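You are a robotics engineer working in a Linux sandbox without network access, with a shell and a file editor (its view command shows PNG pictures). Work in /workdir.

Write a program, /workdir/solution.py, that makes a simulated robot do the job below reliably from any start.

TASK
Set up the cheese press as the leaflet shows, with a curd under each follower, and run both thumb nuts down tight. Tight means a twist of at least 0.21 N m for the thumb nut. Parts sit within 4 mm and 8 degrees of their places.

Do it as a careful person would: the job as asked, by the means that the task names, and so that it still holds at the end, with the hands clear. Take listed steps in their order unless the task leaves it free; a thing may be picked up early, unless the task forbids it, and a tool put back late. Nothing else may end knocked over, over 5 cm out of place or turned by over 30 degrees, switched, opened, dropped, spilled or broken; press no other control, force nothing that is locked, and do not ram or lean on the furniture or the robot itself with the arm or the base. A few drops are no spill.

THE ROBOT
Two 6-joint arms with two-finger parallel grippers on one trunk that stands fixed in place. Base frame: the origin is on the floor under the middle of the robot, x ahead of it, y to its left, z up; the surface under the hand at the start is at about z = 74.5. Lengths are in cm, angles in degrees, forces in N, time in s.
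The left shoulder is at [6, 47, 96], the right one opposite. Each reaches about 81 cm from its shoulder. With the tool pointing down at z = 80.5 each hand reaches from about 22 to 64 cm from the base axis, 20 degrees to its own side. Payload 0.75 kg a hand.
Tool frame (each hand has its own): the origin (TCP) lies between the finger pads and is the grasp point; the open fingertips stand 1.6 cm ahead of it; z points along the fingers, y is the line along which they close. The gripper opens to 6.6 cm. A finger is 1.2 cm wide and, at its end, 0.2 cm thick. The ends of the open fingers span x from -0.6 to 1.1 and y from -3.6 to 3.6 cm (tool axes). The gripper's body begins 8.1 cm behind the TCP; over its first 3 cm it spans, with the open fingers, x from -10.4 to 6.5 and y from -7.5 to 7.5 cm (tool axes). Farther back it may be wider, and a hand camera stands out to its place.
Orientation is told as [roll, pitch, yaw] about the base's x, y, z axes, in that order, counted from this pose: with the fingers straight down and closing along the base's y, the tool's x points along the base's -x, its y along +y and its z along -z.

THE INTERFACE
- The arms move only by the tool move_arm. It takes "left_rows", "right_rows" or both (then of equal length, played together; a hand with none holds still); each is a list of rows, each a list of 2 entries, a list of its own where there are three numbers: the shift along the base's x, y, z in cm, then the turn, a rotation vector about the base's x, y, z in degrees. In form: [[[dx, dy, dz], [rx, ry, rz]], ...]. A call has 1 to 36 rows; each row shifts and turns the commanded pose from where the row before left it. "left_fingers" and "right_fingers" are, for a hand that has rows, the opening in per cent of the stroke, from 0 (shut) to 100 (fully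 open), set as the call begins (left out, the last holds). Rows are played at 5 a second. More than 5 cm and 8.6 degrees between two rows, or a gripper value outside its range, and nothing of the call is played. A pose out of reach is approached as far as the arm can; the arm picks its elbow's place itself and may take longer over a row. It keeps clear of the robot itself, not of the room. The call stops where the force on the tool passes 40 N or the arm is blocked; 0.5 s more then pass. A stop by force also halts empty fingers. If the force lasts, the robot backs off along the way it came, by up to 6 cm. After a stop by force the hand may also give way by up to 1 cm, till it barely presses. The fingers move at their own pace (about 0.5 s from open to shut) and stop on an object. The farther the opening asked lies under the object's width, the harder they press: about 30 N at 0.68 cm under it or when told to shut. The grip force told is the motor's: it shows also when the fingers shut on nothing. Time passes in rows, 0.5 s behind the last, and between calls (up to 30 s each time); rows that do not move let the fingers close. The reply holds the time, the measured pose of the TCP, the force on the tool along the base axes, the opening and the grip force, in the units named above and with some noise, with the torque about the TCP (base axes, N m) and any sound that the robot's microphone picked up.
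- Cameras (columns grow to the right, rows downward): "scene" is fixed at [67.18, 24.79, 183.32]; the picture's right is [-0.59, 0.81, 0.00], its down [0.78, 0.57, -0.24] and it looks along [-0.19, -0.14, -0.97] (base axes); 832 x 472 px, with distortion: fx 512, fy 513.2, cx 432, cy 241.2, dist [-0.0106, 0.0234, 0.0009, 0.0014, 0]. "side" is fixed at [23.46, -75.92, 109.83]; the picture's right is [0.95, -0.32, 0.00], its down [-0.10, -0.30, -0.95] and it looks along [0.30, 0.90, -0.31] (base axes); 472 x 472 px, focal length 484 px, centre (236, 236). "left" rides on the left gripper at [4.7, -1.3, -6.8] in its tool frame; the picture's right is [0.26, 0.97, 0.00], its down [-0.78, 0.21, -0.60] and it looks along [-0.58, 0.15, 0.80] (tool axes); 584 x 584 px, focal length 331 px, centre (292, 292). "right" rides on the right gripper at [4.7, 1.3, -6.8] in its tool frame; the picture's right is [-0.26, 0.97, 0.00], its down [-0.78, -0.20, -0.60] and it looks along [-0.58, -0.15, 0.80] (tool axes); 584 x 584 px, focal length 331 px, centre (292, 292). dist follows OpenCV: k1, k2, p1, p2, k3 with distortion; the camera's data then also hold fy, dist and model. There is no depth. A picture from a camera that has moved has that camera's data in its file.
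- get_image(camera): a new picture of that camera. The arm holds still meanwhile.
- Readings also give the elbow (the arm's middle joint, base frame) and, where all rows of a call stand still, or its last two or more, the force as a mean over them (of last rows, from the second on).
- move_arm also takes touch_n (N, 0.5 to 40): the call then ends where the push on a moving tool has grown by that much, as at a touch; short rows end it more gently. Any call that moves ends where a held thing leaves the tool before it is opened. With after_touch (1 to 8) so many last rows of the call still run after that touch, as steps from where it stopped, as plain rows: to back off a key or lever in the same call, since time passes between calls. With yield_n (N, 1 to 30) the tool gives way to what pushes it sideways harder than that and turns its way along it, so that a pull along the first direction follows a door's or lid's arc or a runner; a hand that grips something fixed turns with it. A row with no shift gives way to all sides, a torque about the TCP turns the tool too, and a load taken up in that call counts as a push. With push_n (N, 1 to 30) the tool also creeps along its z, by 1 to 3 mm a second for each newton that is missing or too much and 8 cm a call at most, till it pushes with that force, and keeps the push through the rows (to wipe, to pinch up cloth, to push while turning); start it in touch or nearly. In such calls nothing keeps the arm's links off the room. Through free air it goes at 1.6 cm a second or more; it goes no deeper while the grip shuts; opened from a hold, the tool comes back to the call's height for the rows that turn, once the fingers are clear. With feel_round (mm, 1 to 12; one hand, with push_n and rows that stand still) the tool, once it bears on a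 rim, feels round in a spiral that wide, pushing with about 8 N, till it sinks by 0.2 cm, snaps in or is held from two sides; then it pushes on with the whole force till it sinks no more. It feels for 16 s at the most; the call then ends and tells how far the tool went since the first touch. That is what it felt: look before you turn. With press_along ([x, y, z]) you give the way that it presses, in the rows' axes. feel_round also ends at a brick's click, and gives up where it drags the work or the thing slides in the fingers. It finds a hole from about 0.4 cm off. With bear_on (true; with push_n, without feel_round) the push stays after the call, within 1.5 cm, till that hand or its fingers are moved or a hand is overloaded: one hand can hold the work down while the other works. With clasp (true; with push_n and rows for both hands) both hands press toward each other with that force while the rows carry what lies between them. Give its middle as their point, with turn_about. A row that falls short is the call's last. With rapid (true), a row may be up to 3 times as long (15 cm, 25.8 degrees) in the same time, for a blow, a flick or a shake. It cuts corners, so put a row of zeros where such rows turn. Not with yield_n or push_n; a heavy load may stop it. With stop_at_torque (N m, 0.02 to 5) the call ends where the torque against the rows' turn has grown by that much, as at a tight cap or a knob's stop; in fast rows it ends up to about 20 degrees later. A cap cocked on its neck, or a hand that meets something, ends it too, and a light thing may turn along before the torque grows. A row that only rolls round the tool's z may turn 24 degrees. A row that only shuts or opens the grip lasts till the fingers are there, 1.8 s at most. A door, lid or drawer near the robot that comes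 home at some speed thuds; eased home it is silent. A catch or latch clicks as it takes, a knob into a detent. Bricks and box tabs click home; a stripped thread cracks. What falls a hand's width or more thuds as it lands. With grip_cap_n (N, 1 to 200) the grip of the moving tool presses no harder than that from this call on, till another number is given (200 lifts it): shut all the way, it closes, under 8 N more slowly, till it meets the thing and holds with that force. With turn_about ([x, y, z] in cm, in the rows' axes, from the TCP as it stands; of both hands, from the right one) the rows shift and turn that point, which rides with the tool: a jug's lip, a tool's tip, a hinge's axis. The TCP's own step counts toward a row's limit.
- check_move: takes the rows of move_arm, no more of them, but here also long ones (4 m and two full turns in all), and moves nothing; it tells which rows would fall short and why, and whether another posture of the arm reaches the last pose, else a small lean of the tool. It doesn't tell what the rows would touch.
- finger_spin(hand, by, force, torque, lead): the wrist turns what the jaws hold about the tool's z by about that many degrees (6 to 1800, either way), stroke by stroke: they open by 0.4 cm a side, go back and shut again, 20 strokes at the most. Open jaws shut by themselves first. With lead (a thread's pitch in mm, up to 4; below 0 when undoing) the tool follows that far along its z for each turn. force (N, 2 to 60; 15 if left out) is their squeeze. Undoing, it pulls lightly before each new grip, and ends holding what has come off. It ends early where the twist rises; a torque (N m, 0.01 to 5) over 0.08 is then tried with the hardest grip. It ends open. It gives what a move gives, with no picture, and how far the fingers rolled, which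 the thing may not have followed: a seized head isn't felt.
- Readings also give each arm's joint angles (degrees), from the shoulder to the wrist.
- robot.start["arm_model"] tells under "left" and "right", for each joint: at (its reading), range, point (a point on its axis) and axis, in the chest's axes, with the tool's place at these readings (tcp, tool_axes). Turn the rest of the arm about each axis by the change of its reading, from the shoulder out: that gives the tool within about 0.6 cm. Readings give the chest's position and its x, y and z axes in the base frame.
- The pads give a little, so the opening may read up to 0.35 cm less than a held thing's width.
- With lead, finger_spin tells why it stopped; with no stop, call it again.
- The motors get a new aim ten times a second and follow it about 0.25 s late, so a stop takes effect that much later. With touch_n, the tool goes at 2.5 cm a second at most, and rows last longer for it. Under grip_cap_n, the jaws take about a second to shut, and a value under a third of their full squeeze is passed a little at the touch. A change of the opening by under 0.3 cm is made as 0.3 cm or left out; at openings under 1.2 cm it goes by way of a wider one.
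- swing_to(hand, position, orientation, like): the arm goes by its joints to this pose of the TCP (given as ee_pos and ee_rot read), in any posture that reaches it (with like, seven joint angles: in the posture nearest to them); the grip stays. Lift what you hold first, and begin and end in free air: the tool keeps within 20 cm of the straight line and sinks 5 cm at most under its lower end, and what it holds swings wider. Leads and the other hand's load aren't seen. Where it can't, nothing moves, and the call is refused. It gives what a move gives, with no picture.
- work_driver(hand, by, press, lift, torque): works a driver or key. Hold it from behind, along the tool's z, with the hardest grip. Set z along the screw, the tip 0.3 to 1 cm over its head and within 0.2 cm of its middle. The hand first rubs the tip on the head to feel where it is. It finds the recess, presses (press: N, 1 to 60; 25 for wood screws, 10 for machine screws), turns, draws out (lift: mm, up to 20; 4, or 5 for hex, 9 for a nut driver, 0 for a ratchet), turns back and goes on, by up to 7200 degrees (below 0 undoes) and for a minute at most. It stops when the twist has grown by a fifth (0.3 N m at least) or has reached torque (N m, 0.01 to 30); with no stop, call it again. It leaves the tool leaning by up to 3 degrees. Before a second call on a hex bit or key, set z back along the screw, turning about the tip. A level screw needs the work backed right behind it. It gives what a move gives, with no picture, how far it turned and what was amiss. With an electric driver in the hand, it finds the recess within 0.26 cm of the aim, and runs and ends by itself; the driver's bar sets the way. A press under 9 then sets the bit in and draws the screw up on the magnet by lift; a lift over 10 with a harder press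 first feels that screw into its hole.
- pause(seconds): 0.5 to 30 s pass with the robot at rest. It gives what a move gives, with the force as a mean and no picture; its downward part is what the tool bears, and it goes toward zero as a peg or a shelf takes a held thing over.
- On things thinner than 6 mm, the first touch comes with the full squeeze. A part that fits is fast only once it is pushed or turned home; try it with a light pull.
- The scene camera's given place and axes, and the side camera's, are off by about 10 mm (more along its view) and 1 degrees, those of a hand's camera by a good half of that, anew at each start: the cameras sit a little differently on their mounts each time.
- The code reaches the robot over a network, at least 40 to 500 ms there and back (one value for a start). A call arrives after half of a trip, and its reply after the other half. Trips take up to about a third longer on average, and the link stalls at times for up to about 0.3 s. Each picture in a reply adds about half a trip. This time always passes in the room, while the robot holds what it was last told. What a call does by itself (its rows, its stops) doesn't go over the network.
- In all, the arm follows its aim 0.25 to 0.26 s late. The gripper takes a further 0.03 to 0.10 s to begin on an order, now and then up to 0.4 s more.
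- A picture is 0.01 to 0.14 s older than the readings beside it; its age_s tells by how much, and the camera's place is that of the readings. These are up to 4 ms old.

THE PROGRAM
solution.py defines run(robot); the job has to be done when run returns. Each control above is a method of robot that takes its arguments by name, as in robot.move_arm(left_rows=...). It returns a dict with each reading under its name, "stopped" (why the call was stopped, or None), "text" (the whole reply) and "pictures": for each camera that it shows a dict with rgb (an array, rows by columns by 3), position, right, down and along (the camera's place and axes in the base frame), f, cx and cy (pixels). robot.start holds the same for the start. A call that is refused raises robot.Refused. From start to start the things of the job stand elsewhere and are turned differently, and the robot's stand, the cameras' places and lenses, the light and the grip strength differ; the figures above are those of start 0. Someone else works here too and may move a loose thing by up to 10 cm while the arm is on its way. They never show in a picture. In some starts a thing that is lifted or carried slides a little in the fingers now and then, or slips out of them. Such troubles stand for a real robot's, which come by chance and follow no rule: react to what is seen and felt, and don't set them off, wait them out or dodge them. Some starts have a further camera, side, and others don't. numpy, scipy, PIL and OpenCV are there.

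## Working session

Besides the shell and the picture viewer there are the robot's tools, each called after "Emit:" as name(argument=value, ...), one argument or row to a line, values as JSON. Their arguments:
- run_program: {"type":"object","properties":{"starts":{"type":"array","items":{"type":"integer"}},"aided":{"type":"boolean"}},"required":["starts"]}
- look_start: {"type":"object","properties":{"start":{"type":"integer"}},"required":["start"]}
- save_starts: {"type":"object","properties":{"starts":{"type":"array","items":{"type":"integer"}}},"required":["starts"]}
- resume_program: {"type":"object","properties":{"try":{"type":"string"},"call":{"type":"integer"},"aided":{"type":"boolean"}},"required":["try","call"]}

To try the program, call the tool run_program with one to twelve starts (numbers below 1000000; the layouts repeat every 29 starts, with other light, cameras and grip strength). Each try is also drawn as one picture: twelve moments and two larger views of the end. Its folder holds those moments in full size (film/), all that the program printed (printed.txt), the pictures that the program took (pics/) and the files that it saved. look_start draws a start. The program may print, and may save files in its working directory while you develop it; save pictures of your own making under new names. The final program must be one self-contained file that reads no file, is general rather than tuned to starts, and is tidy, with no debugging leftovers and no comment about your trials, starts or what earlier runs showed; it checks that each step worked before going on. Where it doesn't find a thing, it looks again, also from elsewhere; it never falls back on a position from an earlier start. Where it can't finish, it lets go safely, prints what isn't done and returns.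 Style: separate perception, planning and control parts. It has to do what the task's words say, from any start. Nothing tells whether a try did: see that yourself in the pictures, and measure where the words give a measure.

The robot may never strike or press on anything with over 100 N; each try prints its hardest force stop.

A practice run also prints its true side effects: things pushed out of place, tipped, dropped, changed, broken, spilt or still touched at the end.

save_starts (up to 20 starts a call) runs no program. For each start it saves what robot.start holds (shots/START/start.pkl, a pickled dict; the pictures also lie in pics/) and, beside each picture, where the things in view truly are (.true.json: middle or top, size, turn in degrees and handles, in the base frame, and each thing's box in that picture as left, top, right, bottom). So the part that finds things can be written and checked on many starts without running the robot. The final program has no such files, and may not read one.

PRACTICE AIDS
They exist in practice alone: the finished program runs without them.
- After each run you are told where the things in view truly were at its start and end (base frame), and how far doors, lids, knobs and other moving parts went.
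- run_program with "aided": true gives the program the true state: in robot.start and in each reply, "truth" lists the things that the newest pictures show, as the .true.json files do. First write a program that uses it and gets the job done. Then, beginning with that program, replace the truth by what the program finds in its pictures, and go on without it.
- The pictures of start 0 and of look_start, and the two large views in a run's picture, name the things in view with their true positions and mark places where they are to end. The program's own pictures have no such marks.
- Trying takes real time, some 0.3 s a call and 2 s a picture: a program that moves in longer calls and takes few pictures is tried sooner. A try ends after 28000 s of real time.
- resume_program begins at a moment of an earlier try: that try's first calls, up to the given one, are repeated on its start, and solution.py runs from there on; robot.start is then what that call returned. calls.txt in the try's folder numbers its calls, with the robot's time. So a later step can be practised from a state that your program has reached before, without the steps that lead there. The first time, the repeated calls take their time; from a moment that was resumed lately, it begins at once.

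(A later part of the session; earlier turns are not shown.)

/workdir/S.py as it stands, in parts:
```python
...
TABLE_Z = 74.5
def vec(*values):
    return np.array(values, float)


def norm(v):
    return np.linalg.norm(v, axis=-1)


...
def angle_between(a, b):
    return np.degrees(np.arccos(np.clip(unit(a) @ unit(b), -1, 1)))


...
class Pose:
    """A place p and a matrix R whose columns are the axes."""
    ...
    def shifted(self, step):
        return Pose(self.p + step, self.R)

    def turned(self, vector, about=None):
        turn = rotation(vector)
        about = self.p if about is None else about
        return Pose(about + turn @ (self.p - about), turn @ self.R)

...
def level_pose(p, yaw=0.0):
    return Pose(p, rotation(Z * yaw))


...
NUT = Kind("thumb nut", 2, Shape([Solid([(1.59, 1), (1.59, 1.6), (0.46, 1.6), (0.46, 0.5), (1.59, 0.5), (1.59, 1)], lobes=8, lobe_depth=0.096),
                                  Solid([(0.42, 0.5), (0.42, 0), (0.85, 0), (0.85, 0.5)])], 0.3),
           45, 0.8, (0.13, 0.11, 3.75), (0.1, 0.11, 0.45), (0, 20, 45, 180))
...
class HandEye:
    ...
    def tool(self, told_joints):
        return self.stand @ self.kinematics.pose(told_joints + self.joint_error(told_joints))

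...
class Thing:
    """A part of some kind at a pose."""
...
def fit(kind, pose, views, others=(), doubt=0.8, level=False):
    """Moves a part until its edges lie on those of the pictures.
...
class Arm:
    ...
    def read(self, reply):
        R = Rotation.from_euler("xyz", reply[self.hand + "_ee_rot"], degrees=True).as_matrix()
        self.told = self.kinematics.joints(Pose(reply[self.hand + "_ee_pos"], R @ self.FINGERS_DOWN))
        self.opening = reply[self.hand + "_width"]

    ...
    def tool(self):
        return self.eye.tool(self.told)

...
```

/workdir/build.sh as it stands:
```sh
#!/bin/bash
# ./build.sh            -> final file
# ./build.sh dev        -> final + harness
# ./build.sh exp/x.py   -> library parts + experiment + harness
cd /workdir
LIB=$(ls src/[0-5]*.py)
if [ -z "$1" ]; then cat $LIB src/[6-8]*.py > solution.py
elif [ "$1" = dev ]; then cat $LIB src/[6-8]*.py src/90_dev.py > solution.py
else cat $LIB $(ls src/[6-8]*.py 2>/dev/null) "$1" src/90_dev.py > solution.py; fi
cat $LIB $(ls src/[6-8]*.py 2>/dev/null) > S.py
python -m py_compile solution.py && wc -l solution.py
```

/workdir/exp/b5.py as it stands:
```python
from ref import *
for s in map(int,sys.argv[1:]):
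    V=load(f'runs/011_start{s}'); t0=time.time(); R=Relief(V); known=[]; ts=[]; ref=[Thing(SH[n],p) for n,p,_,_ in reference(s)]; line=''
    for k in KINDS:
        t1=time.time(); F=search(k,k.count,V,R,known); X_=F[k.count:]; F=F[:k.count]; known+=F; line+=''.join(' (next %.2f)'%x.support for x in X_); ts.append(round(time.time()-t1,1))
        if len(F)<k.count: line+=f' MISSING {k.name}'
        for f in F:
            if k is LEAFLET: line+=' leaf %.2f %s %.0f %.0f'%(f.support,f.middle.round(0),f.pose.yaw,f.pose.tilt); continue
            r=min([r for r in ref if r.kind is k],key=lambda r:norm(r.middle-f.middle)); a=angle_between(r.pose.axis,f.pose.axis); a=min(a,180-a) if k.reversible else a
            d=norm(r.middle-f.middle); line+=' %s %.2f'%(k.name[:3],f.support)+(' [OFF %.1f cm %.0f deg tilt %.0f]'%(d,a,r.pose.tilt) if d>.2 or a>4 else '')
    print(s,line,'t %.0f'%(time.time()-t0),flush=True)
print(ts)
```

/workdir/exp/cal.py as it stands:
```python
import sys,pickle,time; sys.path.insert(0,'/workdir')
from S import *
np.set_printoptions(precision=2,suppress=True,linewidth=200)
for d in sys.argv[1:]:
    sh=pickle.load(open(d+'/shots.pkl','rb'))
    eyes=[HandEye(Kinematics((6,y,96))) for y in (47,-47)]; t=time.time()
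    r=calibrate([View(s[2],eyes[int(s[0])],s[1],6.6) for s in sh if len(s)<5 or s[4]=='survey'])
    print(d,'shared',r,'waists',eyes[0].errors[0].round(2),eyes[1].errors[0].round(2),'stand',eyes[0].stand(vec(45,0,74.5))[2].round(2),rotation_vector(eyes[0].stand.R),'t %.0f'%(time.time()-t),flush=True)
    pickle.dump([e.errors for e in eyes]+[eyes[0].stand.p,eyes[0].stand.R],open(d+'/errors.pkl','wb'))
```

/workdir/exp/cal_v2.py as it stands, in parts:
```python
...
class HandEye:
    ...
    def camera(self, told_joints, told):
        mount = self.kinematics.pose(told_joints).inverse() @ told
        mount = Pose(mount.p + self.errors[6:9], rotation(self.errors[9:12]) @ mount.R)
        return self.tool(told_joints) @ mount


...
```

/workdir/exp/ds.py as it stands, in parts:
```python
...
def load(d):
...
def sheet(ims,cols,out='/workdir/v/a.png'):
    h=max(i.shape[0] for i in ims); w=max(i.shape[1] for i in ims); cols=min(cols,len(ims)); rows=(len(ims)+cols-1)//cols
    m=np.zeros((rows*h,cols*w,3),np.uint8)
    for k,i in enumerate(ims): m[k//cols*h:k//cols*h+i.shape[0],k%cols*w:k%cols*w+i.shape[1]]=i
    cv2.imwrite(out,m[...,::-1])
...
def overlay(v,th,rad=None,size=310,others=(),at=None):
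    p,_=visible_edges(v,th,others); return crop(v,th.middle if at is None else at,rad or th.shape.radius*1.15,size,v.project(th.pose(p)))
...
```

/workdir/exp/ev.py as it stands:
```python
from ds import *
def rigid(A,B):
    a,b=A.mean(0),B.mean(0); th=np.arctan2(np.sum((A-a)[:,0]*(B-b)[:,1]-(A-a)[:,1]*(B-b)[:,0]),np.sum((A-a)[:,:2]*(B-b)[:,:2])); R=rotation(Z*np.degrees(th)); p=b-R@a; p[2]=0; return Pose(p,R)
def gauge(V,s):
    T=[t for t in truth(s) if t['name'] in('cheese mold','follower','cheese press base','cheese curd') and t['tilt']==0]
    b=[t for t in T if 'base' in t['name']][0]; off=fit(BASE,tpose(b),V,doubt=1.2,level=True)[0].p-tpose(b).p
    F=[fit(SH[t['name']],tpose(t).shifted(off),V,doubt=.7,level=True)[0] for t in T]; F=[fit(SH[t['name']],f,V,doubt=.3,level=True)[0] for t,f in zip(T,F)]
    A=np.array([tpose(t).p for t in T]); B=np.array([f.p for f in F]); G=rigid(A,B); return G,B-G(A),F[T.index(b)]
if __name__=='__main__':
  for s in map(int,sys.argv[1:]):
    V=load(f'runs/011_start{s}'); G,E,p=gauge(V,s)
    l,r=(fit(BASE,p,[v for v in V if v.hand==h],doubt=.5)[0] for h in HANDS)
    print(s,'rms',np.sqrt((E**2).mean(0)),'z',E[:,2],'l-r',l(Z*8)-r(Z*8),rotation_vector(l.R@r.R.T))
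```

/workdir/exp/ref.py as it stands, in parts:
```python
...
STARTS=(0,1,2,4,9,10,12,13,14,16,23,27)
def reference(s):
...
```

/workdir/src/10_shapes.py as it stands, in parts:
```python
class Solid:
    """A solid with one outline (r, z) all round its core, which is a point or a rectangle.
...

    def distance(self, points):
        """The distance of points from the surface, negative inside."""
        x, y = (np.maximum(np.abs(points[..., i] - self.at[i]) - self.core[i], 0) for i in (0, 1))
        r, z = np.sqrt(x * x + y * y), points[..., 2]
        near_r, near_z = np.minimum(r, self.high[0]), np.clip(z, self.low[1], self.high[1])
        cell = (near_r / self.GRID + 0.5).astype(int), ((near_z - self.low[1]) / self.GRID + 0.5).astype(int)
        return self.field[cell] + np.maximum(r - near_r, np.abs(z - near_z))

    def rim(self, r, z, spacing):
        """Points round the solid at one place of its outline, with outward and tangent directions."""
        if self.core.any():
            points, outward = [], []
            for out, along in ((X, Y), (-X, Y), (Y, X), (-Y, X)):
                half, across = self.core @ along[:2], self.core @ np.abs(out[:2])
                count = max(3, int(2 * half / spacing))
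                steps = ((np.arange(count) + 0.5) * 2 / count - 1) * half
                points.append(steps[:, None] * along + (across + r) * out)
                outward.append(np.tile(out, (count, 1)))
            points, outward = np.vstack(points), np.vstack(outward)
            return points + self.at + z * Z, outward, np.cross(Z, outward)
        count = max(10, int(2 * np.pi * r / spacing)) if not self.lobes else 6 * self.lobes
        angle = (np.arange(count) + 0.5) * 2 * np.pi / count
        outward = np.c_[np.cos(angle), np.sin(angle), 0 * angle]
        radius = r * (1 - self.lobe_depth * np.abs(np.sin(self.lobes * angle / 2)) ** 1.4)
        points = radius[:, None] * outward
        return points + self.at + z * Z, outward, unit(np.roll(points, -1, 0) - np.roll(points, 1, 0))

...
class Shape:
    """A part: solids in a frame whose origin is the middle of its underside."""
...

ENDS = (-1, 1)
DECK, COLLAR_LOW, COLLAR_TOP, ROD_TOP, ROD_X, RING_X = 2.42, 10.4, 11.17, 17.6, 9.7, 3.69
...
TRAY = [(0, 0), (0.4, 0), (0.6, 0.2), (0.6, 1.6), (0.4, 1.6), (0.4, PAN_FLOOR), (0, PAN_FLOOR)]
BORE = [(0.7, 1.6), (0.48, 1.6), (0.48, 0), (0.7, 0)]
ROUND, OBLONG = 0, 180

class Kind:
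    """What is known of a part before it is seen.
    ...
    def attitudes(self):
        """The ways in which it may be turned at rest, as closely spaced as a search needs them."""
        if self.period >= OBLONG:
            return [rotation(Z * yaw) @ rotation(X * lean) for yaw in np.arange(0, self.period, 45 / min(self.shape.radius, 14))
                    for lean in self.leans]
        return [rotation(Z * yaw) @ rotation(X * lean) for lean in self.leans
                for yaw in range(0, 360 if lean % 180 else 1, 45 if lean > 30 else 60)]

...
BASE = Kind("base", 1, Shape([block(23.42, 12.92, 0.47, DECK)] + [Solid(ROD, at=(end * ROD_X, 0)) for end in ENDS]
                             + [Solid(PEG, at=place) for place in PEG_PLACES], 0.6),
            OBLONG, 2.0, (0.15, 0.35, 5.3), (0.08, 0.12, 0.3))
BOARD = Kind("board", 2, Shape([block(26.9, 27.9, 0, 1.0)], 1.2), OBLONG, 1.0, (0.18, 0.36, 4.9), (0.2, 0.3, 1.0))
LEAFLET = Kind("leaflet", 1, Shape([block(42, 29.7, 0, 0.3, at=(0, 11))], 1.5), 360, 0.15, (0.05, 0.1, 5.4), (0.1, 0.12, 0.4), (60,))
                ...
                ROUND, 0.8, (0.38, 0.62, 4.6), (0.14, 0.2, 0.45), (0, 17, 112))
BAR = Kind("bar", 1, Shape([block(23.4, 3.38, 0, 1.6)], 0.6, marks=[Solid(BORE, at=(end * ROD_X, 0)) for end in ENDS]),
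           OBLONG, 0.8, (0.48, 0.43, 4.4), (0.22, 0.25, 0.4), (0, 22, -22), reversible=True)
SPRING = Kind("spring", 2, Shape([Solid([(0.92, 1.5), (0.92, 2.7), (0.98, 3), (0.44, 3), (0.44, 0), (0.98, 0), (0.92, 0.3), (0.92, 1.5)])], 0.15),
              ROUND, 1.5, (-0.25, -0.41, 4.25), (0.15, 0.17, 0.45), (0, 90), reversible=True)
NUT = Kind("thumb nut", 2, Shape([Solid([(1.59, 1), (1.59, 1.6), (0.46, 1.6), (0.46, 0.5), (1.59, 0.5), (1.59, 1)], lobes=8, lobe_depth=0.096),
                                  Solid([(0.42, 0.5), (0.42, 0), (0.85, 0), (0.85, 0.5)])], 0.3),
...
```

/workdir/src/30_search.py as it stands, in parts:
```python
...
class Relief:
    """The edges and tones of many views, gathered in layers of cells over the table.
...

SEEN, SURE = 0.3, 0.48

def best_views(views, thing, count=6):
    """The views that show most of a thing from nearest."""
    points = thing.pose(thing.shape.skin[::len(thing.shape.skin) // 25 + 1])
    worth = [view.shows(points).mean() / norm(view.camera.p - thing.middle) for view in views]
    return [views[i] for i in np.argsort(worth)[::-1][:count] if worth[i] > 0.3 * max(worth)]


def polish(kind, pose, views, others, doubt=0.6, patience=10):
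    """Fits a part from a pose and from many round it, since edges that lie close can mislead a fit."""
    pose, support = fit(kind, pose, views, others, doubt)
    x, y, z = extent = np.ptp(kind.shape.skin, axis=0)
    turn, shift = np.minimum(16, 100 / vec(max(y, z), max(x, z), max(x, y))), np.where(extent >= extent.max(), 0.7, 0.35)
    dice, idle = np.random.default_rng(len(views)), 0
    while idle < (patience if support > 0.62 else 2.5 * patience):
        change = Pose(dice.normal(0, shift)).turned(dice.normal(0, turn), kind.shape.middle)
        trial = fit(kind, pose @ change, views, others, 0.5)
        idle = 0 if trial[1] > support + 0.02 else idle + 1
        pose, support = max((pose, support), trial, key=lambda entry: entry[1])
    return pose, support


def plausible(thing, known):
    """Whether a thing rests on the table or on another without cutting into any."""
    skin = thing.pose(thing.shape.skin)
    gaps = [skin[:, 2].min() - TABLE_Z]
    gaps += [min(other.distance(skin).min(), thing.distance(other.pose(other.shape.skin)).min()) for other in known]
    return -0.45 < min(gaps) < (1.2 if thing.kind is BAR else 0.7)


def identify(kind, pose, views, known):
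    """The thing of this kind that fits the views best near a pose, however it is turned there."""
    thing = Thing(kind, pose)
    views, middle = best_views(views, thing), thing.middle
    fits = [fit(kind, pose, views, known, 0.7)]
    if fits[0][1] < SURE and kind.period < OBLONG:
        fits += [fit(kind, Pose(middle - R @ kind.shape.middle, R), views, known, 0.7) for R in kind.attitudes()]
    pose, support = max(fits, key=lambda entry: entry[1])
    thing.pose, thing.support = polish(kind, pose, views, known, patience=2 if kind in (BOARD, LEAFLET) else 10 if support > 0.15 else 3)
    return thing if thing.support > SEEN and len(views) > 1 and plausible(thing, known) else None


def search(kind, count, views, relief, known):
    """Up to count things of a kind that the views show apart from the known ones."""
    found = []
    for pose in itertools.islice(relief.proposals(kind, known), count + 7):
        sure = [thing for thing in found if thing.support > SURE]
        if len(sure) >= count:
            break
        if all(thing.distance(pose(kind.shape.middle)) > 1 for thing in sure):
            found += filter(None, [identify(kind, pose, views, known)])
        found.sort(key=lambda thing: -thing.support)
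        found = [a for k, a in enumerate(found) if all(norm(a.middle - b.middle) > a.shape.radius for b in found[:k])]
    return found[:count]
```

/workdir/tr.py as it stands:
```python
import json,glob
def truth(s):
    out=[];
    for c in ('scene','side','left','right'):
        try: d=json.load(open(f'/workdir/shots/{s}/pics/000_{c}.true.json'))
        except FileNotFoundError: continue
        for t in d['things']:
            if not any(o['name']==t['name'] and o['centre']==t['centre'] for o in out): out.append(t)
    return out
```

```bash
cd /workdir; export OMP_NUM_THREADS=1; python - <<'E'
s=open('src/30_search.py').read()
a=s.index('def identify'); b=s.index('def search')
s=s[:a]+'''def other_ways(kind, pose):
    """Other poses in which a part may lie at the same place."""
    middle = pose(kind.shape.middle)
    if kind.period < OBLONG:
        return [Pose(middle - R @ kind.shape.middle, R) for R in kind.attitudes()]
    leans = np.minimum(22, 140 / np.ptp(kind.shape.skin, axis=0)[[1, 0, 2]])
    poses = [level_pose(pose.p, pose.yaw) @ Pose().turned(leans * (a, b, 0), kind.shape.middle)
             for a in (-1, 0, 1) for b in (-1, 0, 1)]
    return [pose.shifted(Z * (TABLE_Z + lift - pose(kind.shape.skin)[:, 2].min())) for pose in poses for lift in (0, 0.9)]


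def identify(kind, pose, views, known):
    """The thing of this kind that fits the views best near a pose, however it is turned there."""
    thing, loose = Thing(kind, pose), kind not in (BASE, BOARD, LEAFLET)
    views = best_views(views, thing)
    fits = [fit(kind, pose, views, known, 0.7)]
    if loose and fits[0][1] < SURE:
        fits += [fit(kind, way, views, known, 0.7) for way in other_ways(kind, pose)]
    pose, support = max(fits, key=lambda entry: entry[1])
    thing.pose, thing.support = polish(kind, pose, views, known, patience=8 if loose and support > 0.2 else 2)
    return thing if thing.support > SEEN and len(views) > 1 and plausible(thing, known) else None


'''+s[b:]
s=s.replace("SEEN, SURE = 0.3, 0.48","SEEN, SURE = 0.3, 0.45")
open('src/30_search.py','w').write(s)
s=open('src/10_shapes.py').read()
s=s.replace('(0.22, 0.25, 0.4), (0, 22, -22), rev','(0.22, 0.25, 0.4), rev')
open('src/10_shapes.py','w').write(s)
E
./build.sh exp/e7.py; (python exp/b5.py 0 1 2 4 9 10 & python exp/b5.py 13 14 16 23 27; wait) | sed 's/ leaf [^w]*whe/ whe/'
```

```text
1030 solution.py
0  bas 0.64 boa 0.62 boa 0.57 [OFF 57.8 cm 0 deg tilt 0] whe 0.62 mol 0.74 mol 0.70 cur 0.54 cur 0.53 fol 0.62 fol 0.60 bar 0.62 spr 0.79 spr 0.78 thu 0.70 thu 0.69 t 19
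13  bas 0.63 boa 0.64 boa 0.54 whe 0.61 mol 0.71 mol 0.69 cur 0.57 cur 0.50 fol 0.62 fol 0.56 bar 0.51 spr 0.80 spr 0.78 thu 0.68 thu 0.65 t 25
1  bas 0.61 boa 0.62 boa 0.53 whe 0.61 mol 0.71 mol 0.70 cur 0.60 cur 0.59 fol 0.60 fol 0.59 bar 0.60 spr 0.73 spr 0.69 thu 0.70 thu 0.46 t 22
14  bas 0.67 boa 0.64 boa 0.59 whe 0.64 mol 0.71 mol 0.61 [OFF 0.3 cm 1 deg tilt 0] cur 0.54 cur 0.52 fol 0.59 fol 0.56 bar 0.54 spr 0.74 spr 0.56 thu 0.65 thu 0.34 t 30
2  bas 0.57 boa 0.58 boa 0.50 whe 0.57 mol 0.62 mol 0.47 cur 0.57 cur 0.51 fol 0.62 fol 0.58 bar 0.63 spr 0.71 spr 0.67 thu 0.61 thu 0.46 t 23
16  bas 0.65 boa 0.66 boa 0.61 whe 0.60 mol 0.67 mol 0.65 cur 0.56 cur 0.52 fol 0.65 fol 0.60 bar 0.61 spr 0.75 spr 0.73 thu 0.74 thu 0.74 t 19
23  bas 0.67 boa 0.70 boa 0.59 whe 0.59 mol 0.74 mol 0.68 cur 0.60 cur 0.58 fol 0.67 fol 0.62 bar 0.63 spr 0.75 spr 0.59 thu 0.70 thu 0.40 t 31
4  bas 0.59 boa 0.64 boa 0.58 whe 0.64 mol 0.66 mol 0.58 cur 0.56 cur 0.47 fol 0.64 fol 0.56 bar 0.35 [OFF 0.7 cm 1 deg tilt 6] spr 0.69 spr 0.63 thu 0.66 thu 0.66 t 41
27  bas 0.64 boa 0.70 boa 0.60 whe 0.64 mol 0.71 mol 0.70 cur 0.58 cur 0.57 fol 0.66 fol 0.57 bar 0.60 spr 0.62 [OFF 0.2 cm 8 deg tilt 82] spr 0.61 thu 0.70 thu 0.70 t 22
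[1.2, 0.8, 1.0, 2.2, 1.4, 2.6, 2.2, 4.6, 2.4, 1.8]
9  bas 0.59 boa 0.60 boa 0.54 whe 0.57 mol 0.70 mol 0.70 cur 0.54 cur 0.47 fol 0.52 fol 0.46 bar 0.46 spr 0.78 spr 0.72 thu 0.60 thu 0.51 t 23
10  bas 0.61 boa 0.61 boa 0.57 [OFF 58.4 cm 0 deg tilt 0] whe 0.55 mol 0.64 mol 0.59 cur 0.58 cur 0.48 fol 0.71 fol 0.64 bar 0.53 spr 0.67 spr 0.66 thu 0.74 thu 0.70 t 19
[1.3, 0.8, 0.7, 2.8, 1.2, 2.1, 1.1, 3.9, 1.3, 1.8]
```

```bash
cd /workdir; export OMP_NUM_THREADS=1; python - <<'E'
s=open('src/30_search.py').read()
s=s.replace('''        change = Pose(dice.normal(0, shift)).turned(dice.normal(0, turn), kind.shape.middle)
''','''        change = dice.normal(0, [*shift, *turn]) * (dice.random(6) < 0.55) * 1.2
        change = Pose(change[:3]).turned(change[3:], kind.shape.middle)
''')
open('src/30_search.py','w').write(s)
E
python - <<'E'
from tr import truth
import numpy as np
for s in range(29):
    T=truth(s); g=lambda n:[t for t in T if n in t['name']]
    b=g('press base')[0]; f=lambda t:'(%.0f,%.0f y%d t%d)'%(*t['centre'][:2],t['yaw'],t['tilt'])
    print(s,'base',f(b),'pan',*map(f,g('pan')),'bar',*map(f,g('press bar')),'nuts',*['(%.0f,%.0f t%d)'%(*t['centre'][:2],t['tilt']) for t in g('nut')],'boards',*['(%.0f,%.0f)'%tuple(t['centre'][:2]) for t in g('board')])
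E
```

```text
0 base (45,11 y101 t0) pan (67,46 y103 t0) bar (63,-18 y-85 t0) nuts (58,-26 t0) (42,-29 t0) boards (53,-19)
1 base (45,5 y-76 t0) pan (64,43 y1 t0) bar (63,-26 y-93 t0) nuts (54,-33 t0) (38,-28 t32) boards (53,-25) (54,34)
2 base (52,2 y-172 t0) pan (60,40 y-95 t0) bar (66,-33 y99 t7) nuts (51,-38 t43) (44,-39 t15) boards (54,-24) (54,34)
3 base (56,5 y72 t0) pan (64,39 y-168 t0) bar (64,-24 y-90 t0) nuts (55,-38 t42) (40,-31 t0) boards (54,-24)
4 base (51,6 y-21 t0) pan (68,37 y104 t8) bar (66,-35 y101 t6) nuts (54,-34 t0) (43,-35 t0) boards (53,-23) (54,34)
5 base (49,6 y87 t0) pan (65,38 y172 t0) bar (65,-26 y88 t0) nuts (56,-36 t0) (38,-30 t38) boards (53,-24)
6 base (51,-5 y-15 t0) pan (61,24 y-88 t0) bar (63,-31 y93 t0) nuts (57,-42 t0) (38,-39 t0) boards (54,-34) (54,24)
7 base (53,-5 y38 t0) pan (66,19 y-83 t0) bar (69,-34 y-90 t0) nuts (55,-48 t44) (52,-43 t0) boards (58,-34)
8 base (52,11 y176 t0) pan (65,40 y-11 t0) bar (64,-24 y-92 t0) nuts (52,-38 t44) (38,-32 t38) boards (53,-24) (53,34)
9 base (54,9 y2 t0) pan (70,41 y10 t0) bar (69,-34 y85 t7) nuts (59,-34 t0) (45,-38 t0) boards (58,-25) (59,34)
10 base (53,14 y-154 t0) pan (66,46 y40 t0) bar (69,-21 y-129 t20) nuts (56,-28 t0) (41,-21 t0) boards (54,-15)
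11 base (44,4 y125 t0) pan (60,31 y-179 t0) bar (62,-21 y-92 t0) nuts (56,-36 t0) (47,-36 t0) boards (54,-24) (54,34)
12 base (48,5 y61 t0) pan (61,34 y-90 t0) bar (50,-31 y176 t2) nuts (54,-38 t0) (44,-38 t45) boards (54,34) (53,-25)
13 base (45,7 y33 t0) pan (68,40 y-80 t9) bar (69,-28 y57 t24) nuts (52,-32 t0) (46,-36 t0) boards (54,-24) (53,35)
14 base (44,15 y-18 t0) pan (61,40 y72 t0) bar (64,-13 y-89 t0) nuts (52,-26 t0) (44,-28 t46) boards (54,-13) (54,44)
15 base (44,-3 y-12 t0) pan (60,24 y-3 t0) bar (64,-34 y-90 t0) nuts (59,-49 t39) (38,-46 t0) boards (54,-34) (54,24)
16 base (50,12 y81 t0) pan (62,40 y-90 t0) bar (64,-26 y-100 t0) nuts (56,-33 t0) (48,-24 t0) boards (53,-20) (54,40)
17 base (54,1 y176 t0) pan (69,36 y27 t6) bar (64,-24 y-90 t0) nuts (47,-26 t0) (46,-37 t0) boards (54,-24)
18 base (53,6 y-93 t0) pan (65,38 y77 t0) bar (64,-24 y-90 t0) nuts (69,-32 t14) (43,-33 t0) boards (53,34) (54,-24)
19 base (45,-0 y6 t0) pan (64,36 y156 t0) bar (64,-24 y-89 t0) nuts (54,-31 t0) (39,-34 t43) boards (53,-24) (53,34)
20 base (45,2 y10 t0) pan (61,34 y-90 t0) bar (64,-24 y-90 t0) nuts (59,-38 t51) (39,-34 t42) boards (54,-24)
21 base (47,7 y36 t0) pan (64,38 y83 t0) bar (64,-24 y-90 t0) nuts (50,-39 t14) (41,-30 t0) boards (54,-24) (54,34)
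22 base (56,0 y-90 t0) pan (71,31 y148 t0) bar (69,-29 y-90 t0) nuts (57,-39 t0) (53,-31 t0) boards (58,-29)
23 base (50,9 y-87 t0) pan (65,46 y-95 t0) bar (68,-24 y-67 t6) nuts (52,-33 t44) (47,-34 t0) boards (54,-19) (54,39)
24 base (48,4 y30 t0) pan (61,34 y-90 t0) bar (64,-24 y-90 t0) nuts (50,-25 t0) (37,-27 t0) boards (54,-24) (54,34)
25 base (55,8 y168 t0) pan (61,34 y-90 t0) bar (64,-24 y-90 t0) nuts (56,-33 t0) (42,-35 t0) boards (54,-24)
26 base (48,8 y-50 t0) pan (66,42 y-40 t0) bar (68,-32 y-90 t27) nuts (53,-31 t0) (48,-37 t0) boards (54,-24) (54,37)
27 base (52,9 y0 t0) pan (61,39 y-88 t0) bar (64,-19 y-90 t0) nuts (57,-30 t0) (48,-30 t0) boards (54,-19) (54,39)
28 base (52,0 y-1 t0) pan (66,36 y-101 t0) bar (62,-28 y-86 t0) nuts (59,-40 t0) (41,-43 t0) boards (52,-29) (54,30)
```

```bash
cd /workdir; export OMP_NUM_THREADS=1; python exp/cal.py runs/012_start0 runs/012_start16; cat > exp/b9.py <<'E'
from ref import *
for s in (0,16):
    V=load(f'runs/012_start{s}'); ref=[(n,Thing(SH[n],p)) for n,p,_,_ in reference(s)]
    for n in ('whey pan','cheese mold','press spring','cheese curd','follower','press bar','thumb nut'):
        W=[v for v in V if v.tag==n]
        if not W: continue
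        t=min([t for m,t in ref if m==n],key=lambda t:norm(t.middle-W[0].tool(Z*8))); O=[o for _,o in ref if o is not t]
        p,su=polish(t.kind,t.pose,W,O); c=p(t.shape.middle); print(s,n,'sup %.2f'%su,'vs survey',c-t.middle,'tilt %.1f'%p.tilt)
        E=[]
        for v in W:
            q,s1=fit(t.kind,p.shifted(vec(.1,-.15,.1)).turned([2,-1,0],c),[v],O,.4); E.append([*(q(t.shape.middle)-c),angle_between(q.axis,p.axis),s1])
        E=np.array(E); print('    single: rms',np.sqrt((E[:,:4]**2).mean(0)),'max',np.abs(E[:,:4]).max(0),'sup',E[:,4].min().round(2),E[:,4].max().round(2))
E
python exp/b9.py
```

```text
0 whey pan sup 0.51 vs survey [0.07 0.09 0.15] tilt 0.3
    single: rms [0.05 0.07 0.08 1.  ] max [0.11 0.12 0.13 1.5 ] sup 0.35 0.59
0 cheese mold sup 0.70 vs survey [-0.03  0.08  0.04] tilt 0.2
    single: rms [0.01 0.02 0.04 0.16] max [0.02 0.02 0.07 0.27] sup 0.58 0.71
0 press spring sup 0.73 vs survey [-0.02 -0.02 -0.11] tilt 0.2
    single: rms [0.   0.   0.   0.03] max [0.   0.   0.   0.03] sup 0.73 0.73
0 cheese curd sup 0.42 vs survey [0.01 0.02 0.04] tilt 0.2
    single: rms [0.03 0.06 0.07 0.48] max [0.06 0.1  0.1  0.75] sup 0.34 0.57
0 follower sup 0.49 vs survey [ 0.06  0.08 -0.03] tilt 15.9
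    single: rms [0.04 0.03 0.02 0.82] max [0.05 0.05 0.04 1.02] sup 0.49 0.62
0 press bar sup 0.43 vs survey [-0.02  0.03  0.17] tilt 0.1
    single: rms [0.07 0.1  0.08 1.44] max [0.13 0.22 0.17 3.24] sup 0.09 0.5
0 thumb nut sup 0.58 vs survey [ 0.14  0.07 -0.15] tilt 1.1
    single: rms [ 0.13  0.1   0.13 10.49] max [ 0.3   0.19  0.28 18.16] sup 0.54 0.72
16 whey pan sup 0.53 vs survey [-0.02 -0.01  0.01] tilt 0.8
    single: rms [0.05 0.09 0.07 1.53] max [0.11 0.17 0.15 2.5 ] sup 0.43 0.63
16 cheese mold sup 0.64 vs survey [ 0.03 -0.05 -0.01] tilt 0.2
    single: rms [0.02 0.04 0.04 0.23] max [0.02 0.08 0.07 0.32] sup 0.56 0.72
16 press spring sup 0.67 vs survey [ 0.02 -0.05  0.06] tilt 0.3
    single: rms [0.03 0.01 0.05 0.52] max [0.05 0.02 0.07 0.73] sup 0.61 0.71
16 cheese curd sup 0.45 vs survey [0.   0.01 0.07] tilt 0.3
    single: rms [0.03 0.03 0.03 0.48] max [0.05 0.05 0.04 0.72] sup 0.35 0.49
16 follower sup 0.57 vs survey [0.02 0.04 0.03] tilt 12.5
    single: rms [0.05 0.03 0.09 0.29] max [0.07 0.04 0.12 0.39] sup 0.51 0.65
16 press bar sup 0.42 vs survey [0.01 0.06 0.12] tilt 0.2
    single: rms [0.05 0.07 0.08 0.61] max [0.08 0.13 0.13 0.85] sup 0.15 0.36
16 thumb nut sup 0.65 vs survey [0.06 0.04 0.04] tilt 2.0
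    single: rms [ 0.18  0.11  0.17 11.36] max [ 0.41  0.27  0.36 20.06] sup 0.51 0.75Traceback (most recent call last):
  File "/workdir/exp/cal.py", line 7, in <module>
    r=calibrate([View(s[2],eyes[int(s[0])],s[1],6.6) for s in sh if len(s)<5 or s[4]=='survey'])
  File "/workdir/S.py", line 567, in calibrate
    stand = levelling(points) @ eyes[0].stand
            ~~~~~~~~~^^^^^^^^
  File "/workdir/S.py", line 514, in levelling
    on_table, on_boards = (np.exp(-((height - z) / 0.13) ** 2).sum(1) for z in (0, BOARD.height))
                                                                                   ^^^^^^^^^^^^
AttributeError: 'Kind' object has no attribute 'height'
```

```bash
cd /workdir; export OMP_NUM_THREADS=1; sed -i 's/BOARD.height/BOARD.shape.height/' src/20_calibration.py; ./build.sh exp/e7.py; cat > exp/b10.py <<'E'
from ref import *
ims=[];im2=[]
def gam(i): return np.uint8(255*(i/255.)**.55)
for s in (0,16):
    V=load(f'runs/012_start{s}'); ref=[(n,Thing(SH[n],p)) for n,p,_,_ in reference(s)]; n='thumb nut'
    W=[v for v in V if v.tag==n]; t=min([t for m,t in ref if m==n],key=lambda t:norm(t.middle-W[0].tool(Z*8))); t.pose=polish(NUT,t.pose,W,[])[0]
    ims+=[gam(overlay(v,t,size=260)) for v in (W[0],W[3])]
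for s in (14,23):
    V=load(f'runs/011_start{s}'); t=max([Thing(NUT,p) for n,p,_,_ in reference(s) if 'nut' in n],key=lambda t:t.pose.tilt)
    W=sorted(best_views(V,t,8),key=lambda v:angle_between(v.camera.p-t.middle,t.pose.axis)); ims+=[gam(overlay(v,t,size=260)) for v in (W[0],W[3],W[-2],W[-1])]
sheet(ims,6)
E
python exp/b10.py
```

```text
1031 solution.py
```

View /workdir/v/a.png

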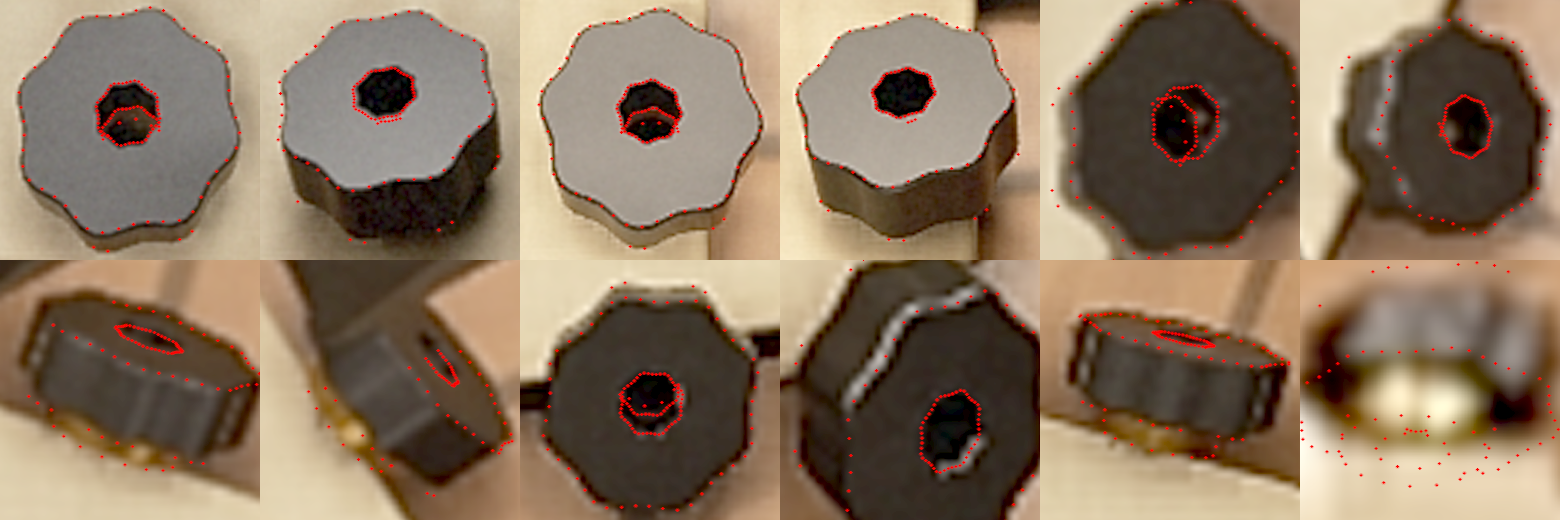

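```bash
cd /workdir; export OMP_NUM_THREADS=1; python - <<'E'
s=open('src/10_shapes.py').read()
s=s.replace('''        r, z = np.sqrt(x * x + y * y), points[..., 2]
''','''        r, z = np.sqrt(x * x + y * y), points[..., 2]
        if self.lobes:
            r = r / self.waviness(np.arctan2(y, x))
''')
s=s.replace('''        radius = r * (1 - self.lobe_depth * np.abs(np.sin(self.lobes * angle / 2)) ** 1.4)
        points = radius[:, None] * outward
''','''        points = r * self.waviness(angle)[:, None] * outward
''')
s=s.replace('''    def distance(self, points):
        """The distance of points from the surface''','''    def waviness(self, angle):
        return 1 - self.lobe_depth * np.abs(np.sin(self.lobes * angle / 2)) ** 1.4

    def distance(self, points):
        """The distance of points from the surface''')
a=s.index('NUT = Kind'); b=s.index('           45, 0.8')
s=s[:a]+'''NUT = Kind("thumb nut", 2, Shape([Solid([(0, 0.5), (1.59, 0.5), (1.59, 1.6), (0, 1.6)], lobes=8, lobe_depth=0.096),
                                  Solid([(0, 0), (0.85, 0), (0.85, 0.9), (0, 0.9)])], 0.2, marks=[bore(0.44)]),
'''+s[b:]
s=s.replace("BORE = [(0.7, 1.6), (0.48, 1.6), (0.48, 0), (0.7, 0)]\n","")
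s=s.replace("Solid(BORE, at=(end * ROD_X, 0))","bore(0.48, (end * ROD_X, 0))")
s=s.replace("ENDS = (-1, 1)",'''def bore(radius, at=(0, 0), depth=1.6):
    return Solid([(radius + 0.2, depth), (radius, depth), (radius, 0), (radius + 0.2, 0)], at=at)


ENDS = (-1, 1)''')
open('src/10_shapes.py','w').write(s)
E
./build.sh exp/e7.py; python exp/b9.py | grep -A1 nut; cat > exp/b11.py <<'E'
from ref import *
ims=[]
def gam(i): return np.uint8(255*(i/255.)**.55)
for s in (1,2,14,23,0,9):
    V=load(f'runs/011_start{s}')
    for t,tt in [(Thing(NUT,p),tt) for n,p,_,tt in reference(s) if 'nut' in n]:
        W=best_views(V,t,6); t.pose,su=polish(NUT,t.pose,W,[]); print(s,'sup %.2f tilt %.0f/%d'%(su,t.pose.tilt,tt['tilt']),t.middle[2].round(2),tt['centre'][2])
        if tt['tilt']>40: W=sorted(W,key=lambda v:angle_between(v.camera.p-t.middle,t.pose.axis)); ims+=[gam(overlay(v,t,size=260)) for v in (W[1],W[-2],W[-1])]
sheet(ims,5)
E
python exp/b11.py
```

```text
1038 solution.py
0 thumb nut sup 0.61 vs survey [ 0.15  0.08 -0.17] tilt 1.0
    single: rms [0.03 0.05 0.08 1.48] max [0.05 0.11 0.12 2.36] sup 0.56 0.71
--
16 thumb nut sup 0.67 vs survey [0.06 0.05 0.03] tilt 2.0
    single: rms [0.06 0.03 0.07 1.64] max [0.12 0.04 0.13 2.27] sup 0.54 0.76
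1 sup 0.76 tilt 2/0 76.3 76.3
1 sup 0.51 tilt 30/32 75.69 75.7
2 sup 0.56 tilt 42/43 75.85 75.8
2 sup 0.65 tilt 14/15 75.58 75.5
14 sup 0.67 tilt 3/0 76.26 76.3
14 sup 0.46 tilt 46/46 75.75 75.8
23 sup 0.54 tilt 45/44 75.74 75.8
23 sup 0.71 tilt 1/0 75.34 75.3
0 sup 0.75 tilt 2/0 76.23 76.3
0 sup 0.75 tilt 1/0 76.25 76.3
9 sup 0.65 tilt 3/0 76.26 76.3
9 sup 0.57 tilt 2/0 76.3 76.3
```

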